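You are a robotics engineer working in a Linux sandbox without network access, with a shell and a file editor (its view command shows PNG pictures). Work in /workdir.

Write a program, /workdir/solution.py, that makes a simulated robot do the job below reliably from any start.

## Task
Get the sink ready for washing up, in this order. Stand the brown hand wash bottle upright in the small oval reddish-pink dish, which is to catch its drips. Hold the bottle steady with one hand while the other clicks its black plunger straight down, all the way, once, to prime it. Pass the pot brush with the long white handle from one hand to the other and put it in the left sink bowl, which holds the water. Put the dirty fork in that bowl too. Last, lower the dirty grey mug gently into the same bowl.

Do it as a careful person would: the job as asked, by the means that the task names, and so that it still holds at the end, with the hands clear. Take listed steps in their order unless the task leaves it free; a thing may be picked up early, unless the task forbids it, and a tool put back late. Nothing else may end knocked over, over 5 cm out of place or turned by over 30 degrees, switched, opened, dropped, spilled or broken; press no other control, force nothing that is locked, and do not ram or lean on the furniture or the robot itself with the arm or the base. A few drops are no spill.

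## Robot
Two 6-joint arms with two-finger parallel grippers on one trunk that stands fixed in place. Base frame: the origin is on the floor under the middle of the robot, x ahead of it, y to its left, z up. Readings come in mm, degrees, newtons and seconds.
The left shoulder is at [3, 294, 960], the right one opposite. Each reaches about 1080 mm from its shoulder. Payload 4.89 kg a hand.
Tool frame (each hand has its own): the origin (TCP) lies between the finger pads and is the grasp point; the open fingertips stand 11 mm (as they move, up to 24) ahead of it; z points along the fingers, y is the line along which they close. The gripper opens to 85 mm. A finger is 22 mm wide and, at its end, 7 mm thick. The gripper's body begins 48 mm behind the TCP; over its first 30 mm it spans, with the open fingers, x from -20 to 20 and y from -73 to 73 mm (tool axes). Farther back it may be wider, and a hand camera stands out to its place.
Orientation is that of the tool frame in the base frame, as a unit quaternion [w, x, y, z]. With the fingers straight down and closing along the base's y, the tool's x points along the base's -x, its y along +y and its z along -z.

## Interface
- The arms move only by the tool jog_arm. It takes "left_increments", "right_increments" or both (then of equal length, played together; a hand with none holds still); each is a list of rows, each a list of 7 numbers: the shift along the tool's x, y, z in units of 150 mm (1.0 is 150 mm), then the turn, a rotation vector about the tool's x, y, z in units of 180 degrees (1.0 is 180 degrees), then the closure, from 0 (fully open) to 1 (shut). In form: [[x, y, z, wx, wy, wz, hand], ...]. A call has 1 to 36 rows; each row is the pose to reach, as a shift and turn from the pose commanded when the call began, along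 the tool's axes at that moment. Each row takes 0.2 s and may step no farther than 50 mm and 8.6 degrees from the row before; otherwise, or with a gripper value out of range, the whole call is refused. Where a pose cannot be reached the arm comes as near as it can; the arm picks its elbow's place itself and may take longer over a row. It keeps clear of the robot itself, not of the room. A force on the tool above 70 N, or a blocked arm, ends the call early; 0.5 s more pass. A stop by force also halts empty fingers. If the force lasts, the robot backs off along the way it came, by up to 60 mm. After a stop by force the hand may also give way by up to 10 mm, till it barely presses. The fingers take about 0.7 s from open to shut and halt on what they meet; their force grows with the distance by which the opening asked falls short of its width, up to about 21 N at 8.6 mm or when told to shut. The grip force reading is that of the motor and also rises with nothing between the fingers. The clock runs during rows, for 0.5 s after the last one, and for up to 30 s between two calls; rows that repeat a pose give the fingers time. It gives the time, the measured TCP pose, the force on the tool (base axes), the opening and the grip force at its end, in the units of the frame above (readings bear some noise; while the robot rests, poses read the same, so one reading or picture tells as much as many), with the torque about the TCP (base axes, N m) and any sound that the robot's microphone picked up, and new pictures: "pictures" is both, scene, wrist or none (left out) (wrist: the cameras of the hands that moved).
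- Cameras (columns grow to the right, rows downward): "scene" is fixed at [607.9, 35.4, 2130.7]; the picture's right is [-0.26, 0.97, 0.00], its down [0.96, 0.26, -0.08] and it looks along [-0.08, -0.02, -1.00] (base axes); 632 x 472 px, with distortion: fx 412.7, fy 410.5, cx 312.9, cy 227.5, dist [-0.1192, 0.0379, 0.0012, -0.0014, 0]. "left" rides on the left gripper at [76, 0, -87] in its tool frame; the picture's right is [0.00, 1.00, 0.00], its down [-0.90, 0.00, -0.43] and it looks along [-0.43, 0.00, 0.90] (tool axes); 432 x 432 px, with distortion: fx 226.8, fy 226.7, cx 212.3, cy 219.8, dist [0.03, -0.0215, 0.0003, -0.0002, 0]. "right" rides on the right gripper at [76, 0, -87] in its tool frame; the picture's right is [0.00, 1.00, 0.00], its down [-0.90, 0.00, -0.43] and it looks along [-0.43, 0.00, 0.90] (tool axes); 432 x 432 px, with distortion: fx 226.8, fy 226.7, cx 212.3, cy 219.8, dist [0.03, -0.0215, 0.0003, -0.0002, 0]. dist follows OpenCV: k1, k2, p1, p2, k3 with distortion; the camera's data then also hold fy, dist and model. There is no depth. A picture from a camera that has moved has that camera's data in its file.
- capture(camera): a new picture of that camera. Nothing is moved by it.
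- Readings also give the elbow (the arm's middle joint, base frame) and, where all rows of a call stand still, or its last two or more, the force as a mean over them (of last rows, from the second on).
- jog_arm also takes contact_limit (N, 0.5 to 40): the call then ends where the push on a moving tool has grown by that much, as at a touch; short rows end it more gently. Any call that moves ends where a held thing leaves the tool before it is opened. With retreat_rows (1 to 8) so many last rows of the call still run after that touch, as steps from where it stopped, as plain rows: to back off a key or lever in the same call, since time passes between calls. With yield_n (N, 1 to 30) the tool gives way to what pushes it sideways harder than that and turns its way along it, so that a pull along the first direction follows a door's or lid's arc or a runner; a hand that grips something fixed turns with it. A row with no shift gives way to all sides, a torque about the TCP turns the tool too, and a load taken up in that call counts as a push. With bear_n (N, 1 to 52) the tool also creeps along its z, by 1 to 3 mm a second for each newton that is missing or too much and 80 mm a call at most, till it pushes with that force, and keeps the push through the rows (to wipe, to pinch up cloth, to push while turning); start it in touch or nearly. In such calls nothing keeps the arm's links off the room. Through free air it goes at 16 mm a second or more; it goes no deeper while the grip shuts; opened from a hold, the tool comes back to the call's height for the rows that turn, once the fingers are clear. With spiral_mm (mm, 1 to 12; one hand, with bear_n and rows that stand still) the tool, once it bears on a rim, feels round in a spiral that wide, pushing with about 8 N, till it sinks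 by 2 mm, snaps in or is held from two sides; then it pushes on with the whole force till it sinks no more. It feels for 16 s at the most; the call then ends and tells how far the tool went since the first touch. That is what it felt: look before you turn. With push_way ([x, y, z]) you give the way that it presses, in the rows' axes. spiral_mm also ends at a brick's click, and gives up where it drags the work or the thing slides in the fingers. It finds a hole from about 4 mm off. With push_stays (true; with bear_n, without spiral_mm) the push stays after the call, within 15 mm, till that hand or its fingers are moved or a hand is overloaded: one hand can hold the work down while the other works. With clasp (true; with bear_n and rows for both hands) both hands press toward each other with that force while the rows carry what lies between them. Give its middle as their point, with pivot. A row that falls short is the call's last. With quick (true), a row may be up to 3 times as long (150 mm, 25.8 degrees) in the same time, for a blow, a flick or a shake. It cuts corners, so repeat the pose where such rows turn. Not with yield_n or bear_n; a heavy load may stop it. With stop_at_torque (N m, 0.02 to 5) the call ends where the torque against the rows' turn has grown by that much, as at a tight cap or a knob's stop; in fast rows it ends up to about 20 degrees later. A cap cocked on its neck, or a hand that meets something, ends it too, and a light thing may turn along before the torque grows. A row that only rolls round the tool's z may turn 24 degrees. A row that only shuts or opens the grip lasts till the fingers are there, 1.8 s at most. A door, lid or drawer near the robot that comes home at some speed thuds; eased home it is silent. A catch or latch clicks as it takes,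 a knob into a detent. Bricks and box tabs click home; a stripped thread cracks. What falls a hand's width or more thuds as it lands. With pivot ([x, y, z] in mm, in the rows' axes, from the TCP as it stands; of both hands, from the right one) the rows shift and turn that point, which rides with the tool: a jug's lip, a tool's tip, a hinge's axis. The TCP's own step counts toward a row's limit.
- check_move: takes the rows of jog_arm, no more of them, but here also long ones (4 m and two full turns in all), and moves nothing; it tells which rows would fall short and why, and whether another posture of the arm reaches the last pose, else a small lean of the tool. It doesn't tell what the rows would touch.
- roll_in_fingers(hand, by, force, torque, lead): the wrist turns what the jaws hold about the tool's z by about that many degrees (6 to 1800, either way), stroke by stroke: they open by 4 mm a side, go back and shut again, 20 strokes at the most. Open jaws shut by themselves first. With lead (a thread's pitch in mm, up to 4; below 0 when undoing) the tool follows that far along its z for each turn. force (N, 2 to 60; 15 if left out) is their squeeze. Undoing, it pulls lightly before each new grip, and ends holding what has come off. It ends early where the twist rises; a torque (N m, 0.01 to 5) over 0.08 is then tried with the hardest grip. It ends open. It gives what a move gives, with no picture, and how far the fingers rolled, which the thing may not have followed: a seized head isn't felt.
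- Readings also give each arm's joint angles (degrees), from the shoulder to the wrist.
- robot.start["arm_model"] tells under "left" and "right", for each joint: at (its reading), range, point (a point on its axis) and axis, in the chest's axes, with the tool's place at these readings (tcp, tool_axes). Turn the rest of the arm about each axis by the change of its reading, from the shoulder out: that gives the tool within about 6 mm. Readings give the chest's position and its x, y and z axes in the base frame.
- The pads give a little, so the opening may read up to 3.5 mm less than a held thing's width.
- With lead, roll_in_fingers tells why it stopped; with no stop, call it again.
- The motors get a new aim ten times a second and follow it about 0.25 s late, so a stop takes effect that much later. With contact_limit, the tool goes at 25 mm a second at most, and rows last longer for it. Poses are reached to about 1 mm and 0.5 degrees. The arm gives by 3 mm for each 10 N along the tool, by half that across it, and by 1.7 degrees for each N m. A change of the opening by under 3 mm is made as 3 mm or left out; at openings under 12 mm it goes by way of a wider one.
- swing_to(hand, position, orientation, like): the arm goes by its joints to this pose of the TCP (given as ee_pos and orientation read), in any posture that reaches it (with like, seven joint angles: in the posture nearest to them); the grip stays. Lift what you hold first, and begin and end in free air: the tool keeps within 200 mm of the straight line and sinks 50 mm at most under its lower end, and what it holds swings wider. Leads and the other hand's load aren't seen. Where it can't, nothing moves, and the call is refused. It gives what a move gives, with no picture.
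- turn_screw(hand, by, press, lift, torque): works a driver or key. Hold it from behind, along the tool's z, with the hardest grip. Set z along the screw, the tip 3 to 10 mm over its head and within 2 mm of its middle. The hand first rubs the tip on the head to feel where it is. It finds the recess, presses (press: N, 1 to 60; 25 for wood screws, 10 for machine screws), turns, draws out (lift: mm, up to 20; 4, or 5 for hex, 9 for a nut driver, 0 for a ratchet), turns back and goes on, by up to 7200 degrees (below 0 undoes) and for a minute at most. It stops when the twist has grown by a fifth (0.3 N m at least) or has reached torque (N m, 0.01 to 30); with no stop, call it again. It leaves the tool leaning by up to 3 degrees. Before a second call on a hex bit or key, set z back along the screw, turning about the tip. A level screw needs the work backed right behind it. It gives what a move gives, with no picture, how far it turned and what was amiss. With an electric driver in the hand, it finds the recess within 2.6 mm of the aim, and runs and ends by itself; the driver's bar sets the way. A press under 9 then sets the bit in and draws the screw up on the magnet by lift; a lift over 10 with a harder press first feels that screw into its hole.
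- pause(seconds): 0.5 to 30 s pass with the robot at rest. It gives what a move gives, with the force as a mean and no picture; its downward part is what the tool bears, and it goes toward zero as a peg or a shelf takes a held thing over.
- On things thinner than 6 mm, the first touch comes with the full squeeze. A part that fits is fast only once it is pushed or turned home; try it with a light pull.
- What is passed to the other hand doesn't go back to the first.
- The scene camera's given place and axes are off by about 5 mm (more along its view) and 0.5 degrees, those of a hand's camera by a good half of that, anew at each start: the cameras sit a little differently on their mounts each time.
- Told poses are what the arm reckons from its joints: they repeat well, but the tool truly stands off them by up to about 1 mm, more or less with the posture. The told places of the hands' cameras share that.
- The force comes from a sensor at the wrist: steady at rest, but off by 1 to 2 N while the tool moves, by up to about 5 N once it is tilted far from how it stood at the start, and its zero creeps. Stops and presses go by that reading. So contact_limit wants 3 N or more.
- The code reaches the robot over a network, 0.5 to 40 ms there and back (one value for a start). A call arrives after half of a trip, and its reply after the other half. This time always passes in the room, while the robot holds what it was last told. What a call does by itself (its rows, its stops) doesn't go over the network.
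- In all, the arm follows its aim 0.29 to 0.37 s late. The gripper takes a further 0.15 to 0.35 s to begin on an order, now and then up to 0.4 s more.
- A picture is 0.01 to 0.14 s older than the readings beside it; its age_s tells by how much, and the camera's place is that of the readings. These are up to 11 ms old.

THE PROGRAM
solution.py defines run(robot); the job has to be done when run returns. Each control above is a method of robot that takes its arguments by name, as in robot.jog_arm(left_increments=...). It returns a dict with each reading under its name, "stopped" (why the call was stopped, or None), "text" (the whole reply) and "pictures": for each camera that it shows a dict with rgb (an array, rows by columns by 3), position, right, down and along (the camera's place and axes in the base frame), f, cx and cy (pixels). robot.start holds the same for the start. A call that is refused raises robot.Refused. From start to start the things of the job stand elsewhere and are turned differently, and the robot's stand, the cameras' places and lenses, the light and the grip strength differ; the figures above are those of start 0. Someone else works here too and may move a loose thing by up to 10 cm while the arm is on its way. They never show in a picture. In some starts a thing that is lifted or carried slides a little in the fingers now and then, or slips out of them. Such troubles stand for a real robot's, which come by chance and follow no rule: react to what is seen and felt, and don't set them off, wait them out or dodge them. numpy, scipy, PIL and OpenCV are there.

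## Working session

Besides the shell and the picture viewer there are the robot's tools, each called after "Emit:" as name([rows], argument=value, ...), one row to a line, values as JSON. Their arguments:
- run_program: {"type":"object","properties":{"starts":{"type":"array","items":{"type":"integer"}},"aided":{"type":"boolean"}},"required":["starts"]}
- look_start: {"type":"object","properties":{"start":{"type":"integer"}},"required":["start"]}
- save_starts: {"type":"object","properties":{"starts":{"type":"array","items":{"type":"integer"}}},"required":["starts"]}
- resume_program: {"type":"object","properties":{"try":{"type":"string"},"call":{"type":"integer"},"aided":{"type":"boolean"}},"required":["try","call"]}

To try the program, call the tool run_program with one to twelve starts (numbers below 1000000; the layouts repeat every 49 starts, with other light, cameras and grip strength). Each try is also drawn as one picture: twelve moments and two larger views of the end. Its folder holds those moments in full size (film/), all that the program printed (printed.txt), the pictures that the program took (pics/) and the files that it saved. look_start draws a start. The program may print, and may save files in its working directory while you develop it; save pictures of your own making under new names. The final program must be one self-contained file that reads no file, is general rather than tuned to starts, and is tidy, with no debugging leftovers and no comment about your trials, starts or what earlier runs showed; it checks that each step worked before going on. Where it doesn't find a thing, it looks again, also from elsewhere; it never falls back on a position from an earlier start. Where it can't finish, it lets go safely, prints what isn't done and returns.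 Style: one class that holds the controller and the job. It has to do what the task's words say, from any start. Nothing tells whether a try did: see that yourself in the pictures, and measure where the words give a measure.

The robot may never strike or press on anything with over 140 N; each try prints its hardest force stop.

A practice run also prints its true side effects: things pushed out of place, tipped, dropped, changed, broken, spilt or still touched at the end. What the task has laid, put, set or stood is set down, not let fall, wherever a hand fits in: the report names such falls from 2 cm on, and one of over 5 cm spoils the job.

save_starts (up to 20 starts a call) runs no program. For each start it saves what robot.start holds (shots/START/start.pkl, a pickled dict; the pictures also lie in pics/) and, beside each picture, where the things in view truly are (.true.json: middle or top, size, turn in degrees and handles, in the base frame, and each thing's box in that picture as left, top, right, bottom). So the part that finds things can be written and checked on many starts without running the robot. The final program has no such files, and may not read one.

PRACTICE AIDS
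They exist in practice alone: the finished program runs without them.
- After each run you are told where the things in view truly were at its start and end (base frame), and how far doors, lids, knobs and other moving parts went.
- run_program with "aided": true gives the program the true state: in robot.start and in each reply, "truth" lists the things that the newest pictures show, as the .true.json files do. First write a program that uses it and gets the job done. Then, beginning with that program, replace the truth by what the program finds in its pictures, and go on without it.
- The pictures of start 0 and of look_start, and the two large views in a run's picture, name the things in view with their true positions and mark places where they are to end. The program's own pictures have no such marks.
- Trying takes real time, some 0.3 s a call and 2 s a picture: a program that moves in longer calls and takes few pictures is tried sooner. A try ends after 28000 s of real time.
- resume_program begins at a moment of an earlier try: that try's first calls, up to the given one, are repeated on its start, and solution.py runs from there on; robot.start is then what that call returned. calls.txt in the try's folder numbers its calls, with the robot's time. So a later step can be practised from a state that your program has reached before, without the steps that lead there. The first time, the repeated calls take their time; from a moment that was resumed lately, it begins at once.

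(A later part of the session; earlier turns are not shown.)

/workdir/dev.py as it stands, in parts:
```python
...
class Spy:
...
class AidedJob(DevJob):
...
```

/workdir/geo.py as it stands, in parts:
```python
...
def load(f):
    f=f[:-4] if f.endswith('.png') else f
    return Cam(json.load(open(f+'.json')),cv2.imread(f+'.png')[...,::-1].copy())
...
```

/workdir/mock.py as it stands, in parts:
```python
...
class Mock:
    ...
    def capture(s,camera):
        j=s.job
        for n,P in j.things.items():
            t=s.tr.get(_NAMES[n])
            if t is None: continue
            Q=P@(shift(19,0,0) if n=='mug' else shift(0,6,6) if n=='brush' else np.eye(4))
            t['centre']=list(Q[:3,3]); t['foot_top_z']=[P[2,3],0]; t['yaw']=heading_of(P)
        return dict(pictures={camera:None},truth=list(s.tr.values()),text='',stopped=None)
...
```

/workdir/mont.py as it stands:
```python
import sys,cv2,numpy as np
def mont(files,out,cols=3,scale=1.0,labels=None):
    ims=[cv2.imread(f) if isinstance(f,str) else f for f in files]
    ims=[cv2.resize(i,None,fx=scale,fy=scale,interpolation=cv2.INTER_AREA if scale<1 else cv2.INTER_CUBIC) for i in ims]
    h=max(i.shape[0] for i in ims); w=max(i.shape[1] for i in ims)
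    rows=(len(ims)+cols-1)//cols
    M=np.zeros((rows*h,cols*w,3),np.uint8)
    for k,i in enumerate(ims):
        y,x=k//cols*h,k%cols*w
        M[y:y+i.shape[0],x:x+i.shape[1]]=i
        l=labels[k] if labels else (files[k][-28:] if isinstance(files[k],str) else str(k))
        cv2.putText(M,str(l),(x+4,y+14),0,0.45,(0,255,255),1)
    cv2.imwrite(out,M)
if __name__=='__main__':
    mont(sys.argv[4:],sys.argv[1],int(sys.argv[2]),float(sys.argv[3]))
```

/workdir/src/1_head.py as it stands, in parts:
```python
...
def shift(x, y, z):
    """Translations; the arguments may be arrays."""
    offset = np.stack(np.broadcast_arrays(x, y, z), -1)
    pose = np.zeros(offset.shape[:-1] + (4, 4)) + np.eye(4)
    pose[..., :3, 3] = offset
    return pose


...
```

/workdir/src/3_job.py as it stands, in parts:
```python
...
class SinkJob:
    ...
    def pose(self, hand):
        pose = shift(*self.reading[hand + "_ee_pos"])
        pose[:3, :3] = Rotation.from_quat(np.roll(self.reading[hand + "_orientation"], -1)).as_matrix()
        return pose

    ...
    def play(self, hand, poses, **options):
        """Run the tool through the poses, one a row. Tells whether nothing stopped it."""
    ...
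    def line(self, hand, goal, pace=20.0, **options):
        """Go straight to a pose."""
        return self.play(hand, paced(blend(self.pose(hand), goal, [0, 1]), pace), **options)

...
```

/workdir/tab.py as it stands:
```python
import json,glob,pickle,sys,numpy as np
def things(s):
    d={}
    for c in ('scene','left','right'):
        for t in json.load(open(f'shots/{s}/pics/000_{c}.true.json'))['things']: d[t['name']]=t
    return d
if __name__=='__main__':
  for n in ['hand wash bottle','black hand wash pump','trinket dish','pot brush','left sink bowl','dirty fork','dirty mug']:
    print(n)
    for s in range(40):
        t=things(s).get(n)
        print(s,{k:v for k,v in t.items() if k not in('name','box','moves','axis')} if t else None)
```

View /workdir/runs/009_start0/film.png

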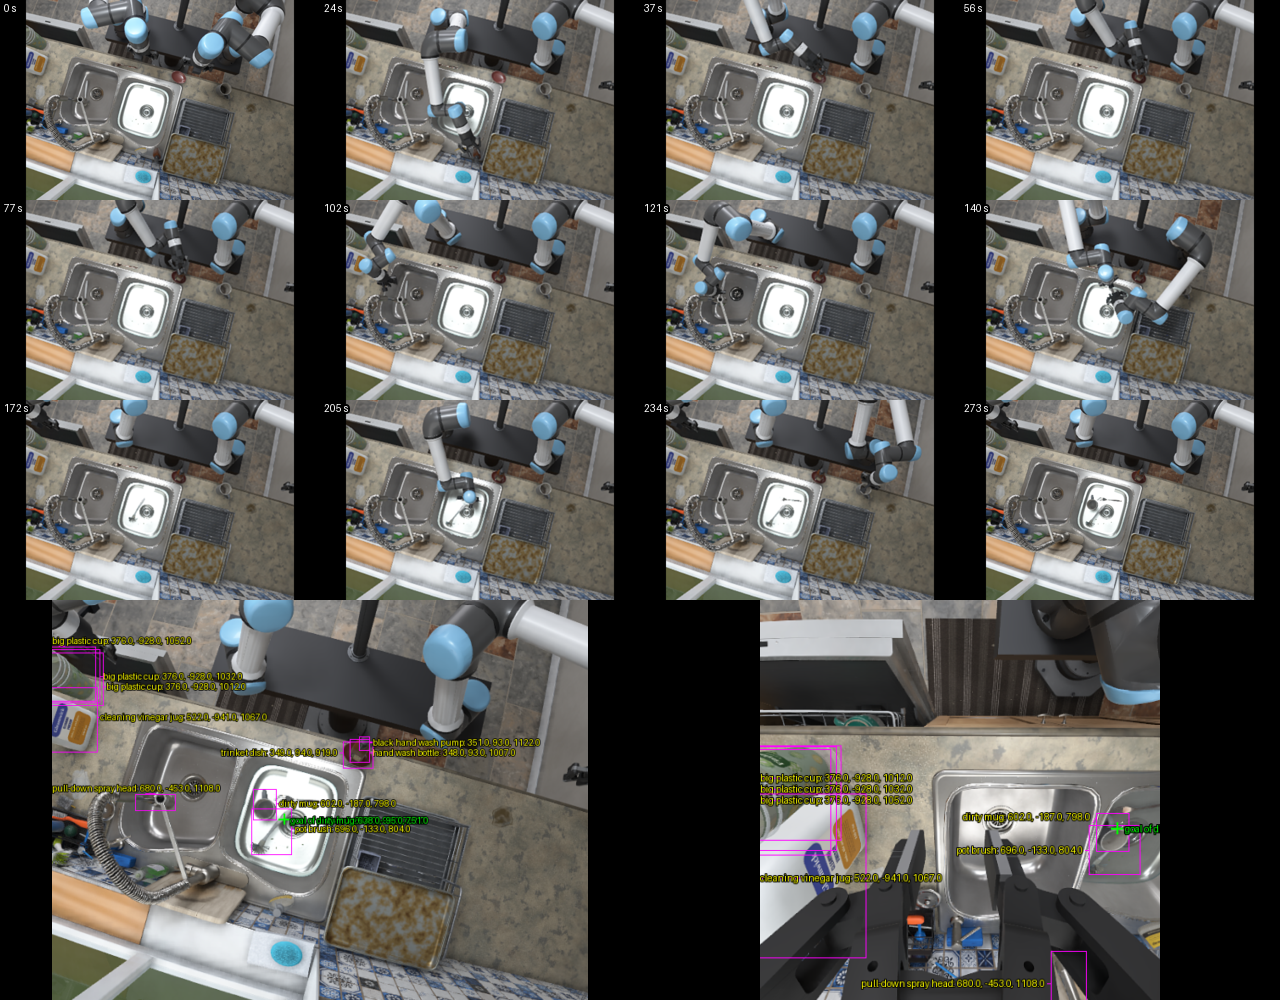

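```bash
cd /workdir && sed -n 30,36p runs/009_start0/calls.txt | cut -c1-150; cat src/1_head.py src/2_vision.py src/3_job.py dev.py > solution.py; cat >> solution.py <<'E'
def run(robot):
    j=AidedJob(Spy(robot)); j.opening['left']=0.; j.opening['right']=0.
    def now():
        j.robot.capture(camera='right'); print('   now',j.robot.fresh.get('black hand wash pump',{}).get('now'), [l for l in j.reading['text'].split('\n')[20:] ], set(j.reading)-set(robot.start))
    T=j.pose('left')
    j.line('left',shift(0,0,-11)@T,4); now()
    for f in (12,20,30,40):
        j.play('left',j.pose('left')[None].repeat(8,0),bear_n=f); now()
    j.line('left',T,4); now()
    j.line('left',shift(0,0,-11)@T,4); now()
    j.play('left',j.pose('left')[None].repeat(15,0),bear_n=30); now()
    j.line('left',T,4); now()
E
```

```text
30 57.4 s jog_arm
31 59.3 s jog_arm
32 64.2 s jog_arm
33 66.1 s jog_arm
34 70.0 s jog_arm
35 70.0 s capture
36 72.5 s jog_arm
```

Emit:
resume_program(try="009_start0", call=33, aided=true)

```text
start 0: the program ran to its end; ended at 86 s after 18 calls; force stops 0; side effects: amber soap is still touched; picture: runs/010_start0/film.png
truly, at the start (base frame, mm): hand wash bottle middle [883.0, 87.0, 1007.0], turned 45.0 degrees; trinket dish middle [349.0, 94.0, 919.0], turned -107.0 degrees; black hand wash pump middle [885.0, 85.0, 1122.0], slid to -0.0 (shut 0.0, open 12.0); pot brush middle [639.0, -572.0, 770.0], turned 12.0 degrees; left sink bowl top [638.0, -95.0, 751.0], turned -90.0 degrees; dirty fork middle [368.0, -297.0, 921.0], turned -84.0 degrees; dirty mug middle [369.0, 418.0, 957.0], turned 45.0 degrees
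truly, at the end (base frame, mm): hand wash bottle middle [348.0, 93.0, 1007.0], turned 74.0 degrees; trinket dish middle [349.0, 94.0, 919.0], turned -107.0 degrees; black hand wash pump middle [351.0, 93.0, 1122.0], slid to -0.0 (shut 0.0, open 12.0); pot brush middle [639.0, -572.0, 770.0], turned 12.0 degrees; left sink bowl top [638.0, -95.0, 751.0], turned -90.0 degrees; dirty fork middle [368.0, -297.0, 921.0], turned -84.0 degrees; dirty mug middle [369.0, 418.0, 957.0], turned 45.0 degrees; cutlery holder middle [714.0, 205.0, 995.0], turned -90.0 degrees
truly, parts that move: black hand wash pump slides from 0 (shut) to 12 (open) mm: -0 at the start, -0 to 12 on the way, -0 at the end; pull-down spray head slides from 0 (shut) to 60 (open) mm: -0 at the start, -0 to -0 on the way, -0 at the end; grey hand soap pump slides from 0 (shut) to 12 (open) mm: -0 at the start, -0 to -0 on the way, -0 at the end; tap spout turns from 0 (shut) to -75 (open) degrees: 0 at the start, 0 to 0 on the way, 0 at the end
#1 t67.6 L play<line n4  p[ 347.5   92.8 1157.3] F[0.  0.3 0.6] M[-0.05, 0.01, 0.02] w0.0 g15.4  
   now -0.0 [] set()
#3 t69.9 L play n8 {'bear_n': 12} p[ 347.9   92.7 1145.6] F[-0.1  0.4  8.1] M[-0.03, -0.01, 0.0] w0.0 g11.6  
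   off by 11.7 mm 0.3 deg q [ 30.8 -10.4  99.   88.6  90.1 -89.2] want [ 30.8 -10.6  97.5  87.2  90.1 -89.2]
   now 9.0 ['chest position: [-0.3, 0.0, 960.1]', 'chest axes: [[1.0, 0.0, 0.0001], [0.0, 1.0, 0.0], [-0.0001, 0.0, 1.0]]'] {'left_mean force', 'right_mean force'}
#5 t72.2 L play n8 {'bear_n': 20} p[ 348.1   92.3 1142.3] F[-1.7  1.8 19.2] M[0.02, 0.06, 0.01] w0.0 g11.1  
   off by 3.3 mm 0.2 deg q [ 30.8 -10.5  99.6  89.3  90.1 -89.2] want [ 30.8 -10.5  99.1  88.7  90.1 -89.2]
   now 12.0 ['chest position: [-0.4, 0.0, 960.1]', 'chest axes: [[1.0, 0.0, 0.0002], [0.0, 1.0, 0.0001], [-0.0002, -0.0001, 1.0]]'] {'left_mean force', 'right_mean force'}
#7 t74.5 L play n8 {'bear_n': 30} p[ 348.2   92.3 1142.1] F[-2.4  1.8 31.3] M[0.02, 0.05, 0.01] w0.0 g11.0  
   now 12.0 ['chest position: [-0.5, -0.1, 960.1]', 'chest axes: [[1.0, 0.0, 0.0003], [0.0, 1.0, 0.0001], [-0.0003, -0.0001, 1.0]]'] {'left_mean force', 'right_mean force'}
#9 t76.8 L play n8 {'bear_n': 40} p[ 348.1   92.5 1141.9] F[-2.8  1.3 39. ] M[-0.01, 0.04, 0.01] w0.0 g11.2  
   now 12.0 ['chest position: [-0.6, -0.1, 960.1]', 'chest axes: [[1.0, 0.0, 0.0004], [0.0, 1.0, 0.0001], [-0.0004, -0.0001, 1.0]]'] {'left_mean force', 'right_mean force'}
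#11 t79.1 L play<line n8  p[ 348.1   92.6 1152.6] F[-0.5  0.2  2.3] M[-0.02, -0.04, -0.01] w0.0 g11.4  
   off by 15.8 mm 0.6 deg q [ 30.8 -10.2  97.7  87.2  90.  -89.2] want [ 30.8 -10.4  95.7  85.5  90.1 -89.2]
   now 2.0 [] set()
#13 t80.5 L play<line n3  p[ 348.    92.6 1156.6] F[-0.1  0.1 -0.2] M[-0.03, -0.02, -0.01] w0.0 g15.1  
   now -0.0 [] set()
#15 t84.2 L play n15 {'bear_n': 30} p[ 347.9   92.5 1142. ] F[-1.5  0.2 29.5] M[-0.11, 0.09, 0.0] w0.0 g11.3  
   off by 14.6 mm 0.6 deg q [ 30.9 -10.7  99.9  89.8  90.3 -89.1] want [ 31.  -10.3  97.3  87.   90.4 -89. ]
   now 12.0 ['chest position: [-0.5, -0.1, 960.1]', 'chest axes: [[1.0, 0.0, 0.0003], [0.0, 1.0, 0.0001], [-0.0003, -0.0001, 1.0]]'] {'left_mean force', 'right_mean force'}
#17 t86.5 L play<line n8  p[ 348.2   92.8 1155.4] F[-0.1  0.   0.1] M[-0.01, 0.0, -0.01] w0.0 g15.3  
   off by 13.0 mm 0.4 deg q [ 30.7 -10.4  97.5  87.1  89.9 -89.3] want [ 30.8 -10.4  95.7  85.5  90.1 -89.2]
   now -0.0 [] set()
```

```bash
cd /workdir && grep -B8 -A4 "differs" runs/009_start2/printed.txt | cut -c1-170; grep -h "held" runs/009_start[2-6]/printed.txt | grep -v mug | awk '{print $2,$3}' | sort | uniq -c | head -0; python3 - <<'E'
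import re,glob,numpy as np
for f in sorted(glob.glob('runs/009_start*/printed.txt')):
    out=[]
    for l in open(f):
        m=re.match(r'\s+held (\w+) (\w+) expected \[(.*?)\] yaw (\S+) tilt (\S+) true \[(.*?)\] yaw (\S+) tilt \S+ tilt (\S+)',l)
        if m:
            d=np.array(m[6].split(),float)-np.array(m[3].split(),float)
            out.append(f"{m[2][:2]}.{m[1][0]} {np.linalg.norm(d):.0f}/{float(m[8])-float(m[5]):.0f}")
    print(f[5:15],' '.join(out))
E
```

```text
#72 t178.4 L play<travel<travel<park n19  p[ 765.5  205.6 1325.2] F[ 2.2 -0.7 -0.8] M[0.14, 0.11, 0.08] w39.9 g0.1  
#73 t182.7 L play<travel<travel<park n18  p[ 330.2  640.8 1277. ] F[ 0.2 -0.1  0. ] M[0.02, 0.03, 0.0] w39.9 g0.1  
   off by 3.1 mm 0.1 deg q [-61.8 -18.7  85.2  66.3  89.9 -61.9] want [-61.8 -18.7  84.7  66.   90.  -61.8]
#74 t185.9 R play<travel<travel<<genexpr> n12  p[ 313.2 -411.  1114.4] F[-0.2  0.   0.5] M[-0.02, -0.03, 0.01] w40.3 g0.1  
   grip fork right gaps 102 2 22 z[   0.   -0. -100.] x[-24.2  97.   -0. ] q[-15.6 -42.8 146.7 103.9  90.   60.4] onward 8.4 1.7s
#76 t188.9 R play<set_fingers<grasp<fetch n2  p[ 313.1 -411.1 1114.4] F[-0.2  0.   0.5] M[-0.02, -0.03, 0.01] w36.3 g0.1  
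#77 t191.0 R play<travel<travel<grasp n7  p[ 281.2 -342.3 1020.8] F[-0.1  0.   0.7] M[0.0, -0.01, 0.03] w36.3 g0.1  
#79 t194.4 R play<line<feel<feel n13 {'contact_limit': 6} p[ 281.  -342.9  973.9] F[0.  0.7 0.7] M[-0.1, 0.01, 0.01] w36.3 g0.1  
   *** fork differs by 67.1 mm 0.0 deg: [ 286. -364.  910.] yaw -76 tilt 0 -> [ 298. -430.  910.] yaw -76 tilt 0 tilt 0
#81 t196.2 R play<line<back_off<grasp n5  p[ 280.6 -342.9 1020.9] F[-0.1  0.1 -0.2] M[-0.01, -0.01, 0.01] w36.3 g0.0  
   grip fork right gaps 35 2 22 z[   0.   -0. -100.] x[-24.2  97.   -0. ] q[-32.3 -43.1 146.8 103.7  90.   43.7] onward 8.4 1.6s
#82 t199.5 R play<travel<travel<grasp n5  p[ 292.1 -408.5 1020.8] F[-0.1  1.3  0.5] M[-0.18, 0.01, 0.01] w36.3 g0.1  
#84 t202.9 R play<line<feel<feel n13 {'contact_limit': 6} p[ 293.2 -408.5  974.4] F[0.3 0.4 0.8] M[-0.05, 0.07, 0.02] w36.3 g0.0  
009_start0 bo.b 1/0 bo.a 0/0 bo.r 1/0 bo.r 0/0 br.b 3/11 br.a 2/11 br.b 4/14 br.a 5/5 br.r 6/3 fo.b 1/0 fo.a 0/0 fo.r 1/2 mu.b 4/1 mu.a 5/2 mu.r 2/0
009_start2 bo.b 1/0 bo.a 1/0 bo.r 1/0 bo.r 0/0 br.b 1/11 br.a 1/12 br.b 2/14 br.a 4/4 br.r 5/3 fo.b 1/0 fo.a 1/1 fo.r 1/0 mu.b 5/0 mu.a 5/1 mu.r 5/0
009_start3 bo.b 1/0 bo.a 1/0 bo.r 1/1 bo.r 1/0 br.b 2/12 br.a 2/12 br.b 4/15 br.a 5/5 br.r 6/4 fo.b 0/0 fo.a 1/0 fo.r 1/0 mu.b 4/1 mu.a 5/1 mu.r 4/0
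009_start4 bo.b 0/0 bo.a 1/0 bo.r 1/0 bo.r 0/0 br.b 3/11 br.a 2/12 br.b 5/12 br.a 5/6 br.r 5/2 fo.b 1/0 fo.a 1/0 fo.r 0/0 mu.b 3/2 mu.a 3/2 mu.r 3/0
009_start5 bo.b 1/0 bo.a 1/0 bo.r 1/0 bo.r 1/0 br.b 2/11 br.a 3/12 br.b 5/12 br.a 5/6 br.r 6/3 fo.b 1/0 fo.a 1/0 fo.r 0/1 mu.b 2/1 mu.a 1/1 mu.r 1/1
009_start6 bo.b 1/0 bo.a 1/0 bo.r 2/0 bo.r 1/0 br.b 3/12 br.a 2/12 br.b 3/14 br.a 5/5 br.r 7/3 fo.b 1/0 fo.a 2/1 fo.r 2/0 mu.b 4/0 mu.a 4/0 mu.r 4/0
```

```bash
cd /workdir
ls runs/009_start0/*.pkl | xargs -n1 basename | tr '\n' ' '; cat > lm.py <<'E'
import sys,glob,pickle,numpy as np
from mont import mont
def L(f): return pickle.load(open(f,'rb'))
if __name__=='__main__':
    fs=[f for p in sys.argv[4:] for f in sorted(glob.glob(p))]
    mont([L(f)['pic']['rgb'][...,::-1].copy() for f in fs],sys.argv[1],int(sys.argv[2]),float(sys.argv[3]),[f.split('start')[1][:-4].replace('lab_','') for f in fs])
E
python3 lm.py v/a.png 6 0.72 'runs/009_start[0-5]/lab_*_find_bottle*' 'runs/009_start6/lab_*_find_bottle*' 'runs/009_start[023]/lab_*_spot_bottle*' 'runs/009_start[023]/lab_0[12]*_after_bottle*'
```

```text
lab_003_find_dish_left.pkl lab_006_find_bottle_right.pkl lab_009_spot_bottle_right.pkl lab_011_spot_bottle_right.pkl lab_016_before_bottle_right.pkl lab_018_after_bottle_right.pkl lab_021_release_bottle_right.pkl lab_024_spot_bottle_right.pkl lab_026_spot_bottle_right.pkl lab_028_spot_bottle_right.pkl lab_038_release_bottle_right.pkl lab_043_find_brush_right.pkl lab_046_spot_brush_right.pkl lab_048_spot_brush_right.pkl lab_054_before_brush_right.pkl lab_056_after_brush_right.pkl lab_063_before_brush_left.pkl lab_065_after_brush_left.pkl lab_068_release_brush_left.pkl lab_073_find_fork_right.pkl lab_076_spot_fork_right.pkl lab_078_spot_fork_right.pkl lab_083_before_fork_right.pkl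 lab_085_after_fork_right.pkl lab_088_release_fork_right.pkl lab_093_find_mug_left.pkl lab_096_spot_mug_left.pkl lab_098_spot_mug_left.pkl lab_103_before_mug_left.pkl lab_106_after_mug_left.pkl lab_109_release_mug_left.pkl 
```

View /workdir/v/a.png

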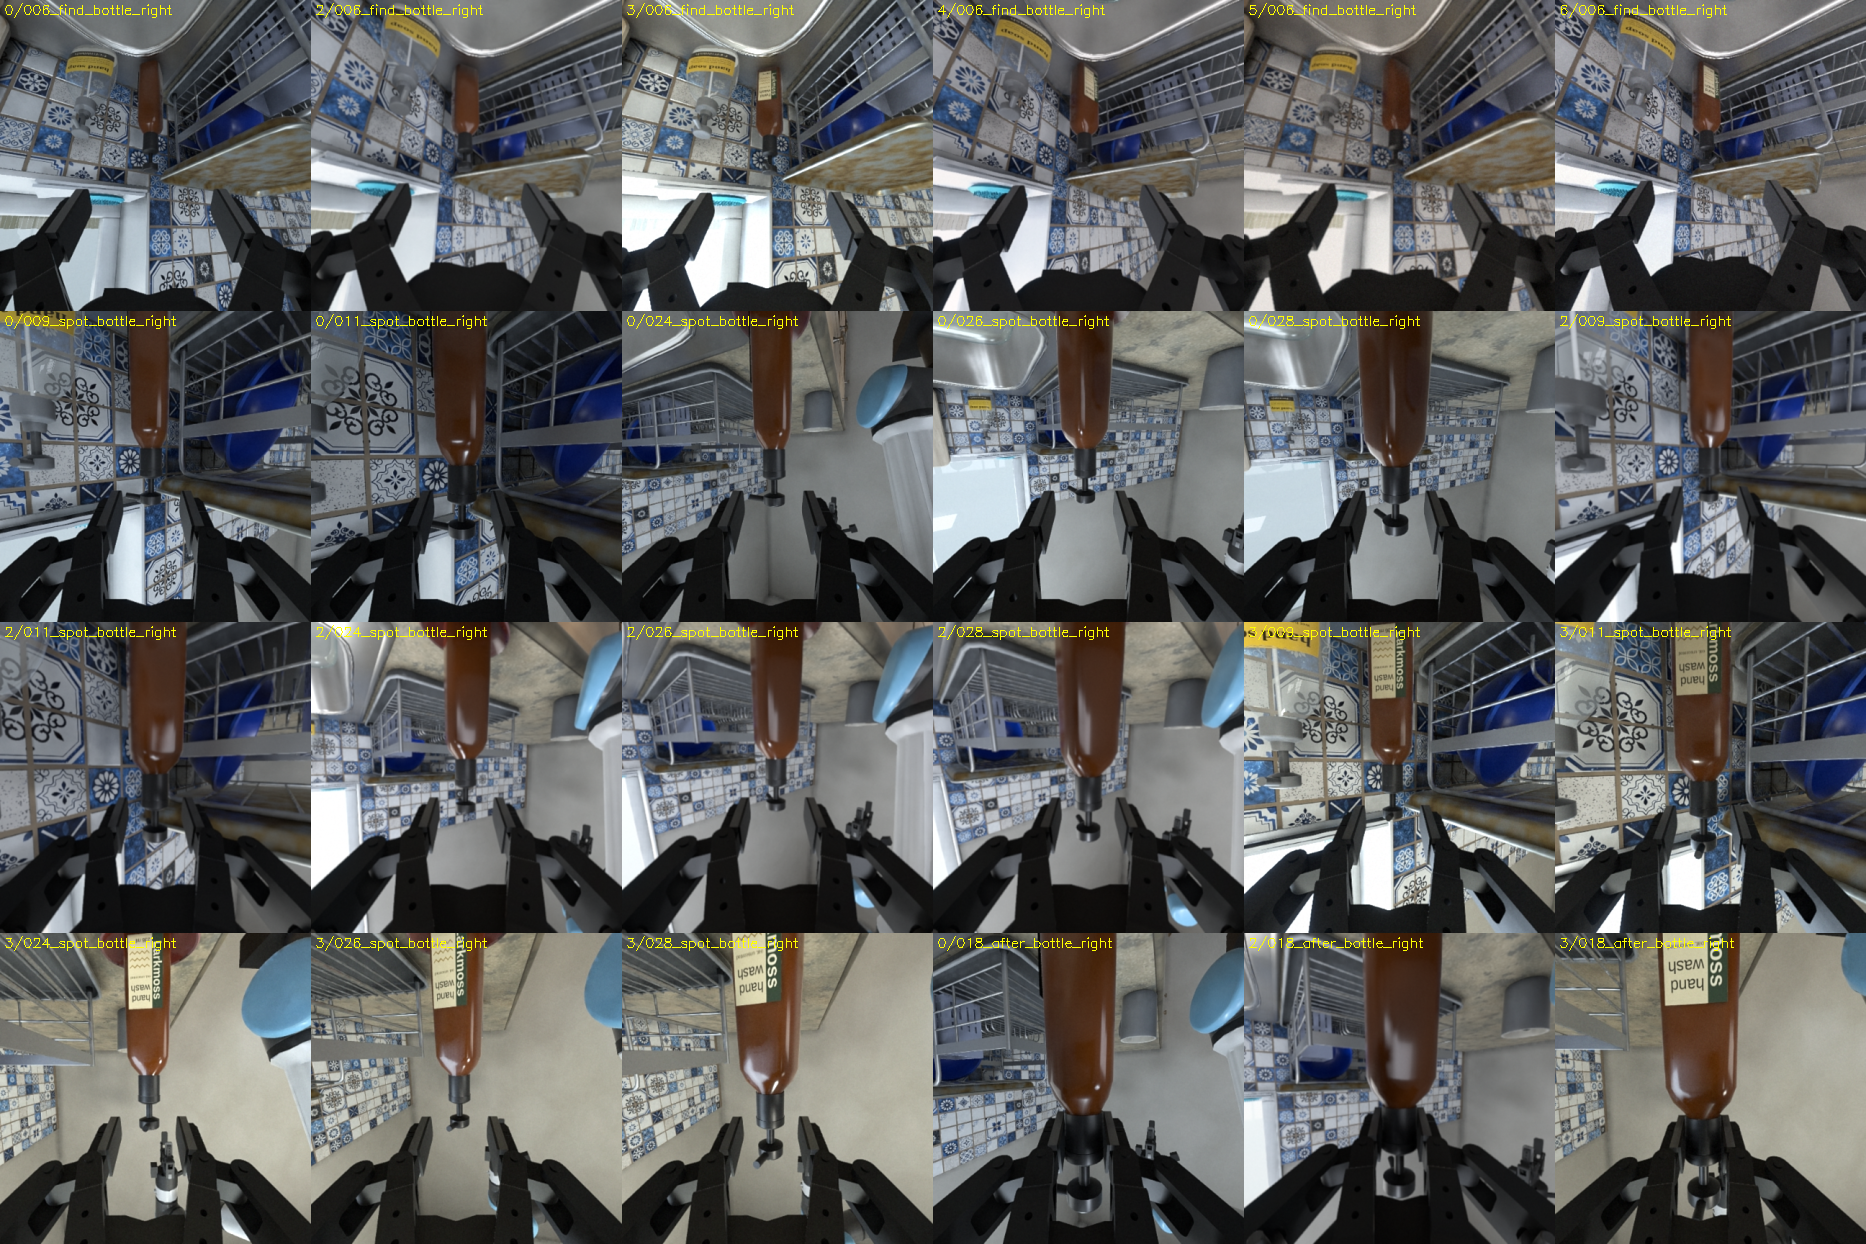

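```bash
cd /workdir && ls && cat build.sh && wc -l src/*.py dev.py mock.py
```

```text
base0.py
build.sh
dev.py
e1.py
e2.py
e3.py
e4.py
geo.py
kin.py
lm.py
mock.py
mont.py
pics
runs
shots
solution.py
src
start0
t1.py
t2.py
t3.py
t4.py
t5.py
t6.py
t7.py
t8.py
tab.py
tab2.py
tk.py
v
#!/bin/sh
cd /workdir
cat src/1_head.py src/2_vision.py src/3_job.py > solution.py
[ "$1" = dev ] && cat dev.py >> solution.py
python3 -c "import ast;ast.parse(open('solution.py').read())" && wc -l solution.py
  335 src/1_head.py
    0 src/2_vision.py
  513 src/3_job.py
  102 dev.py
   64 mock.py
 1014 total
```

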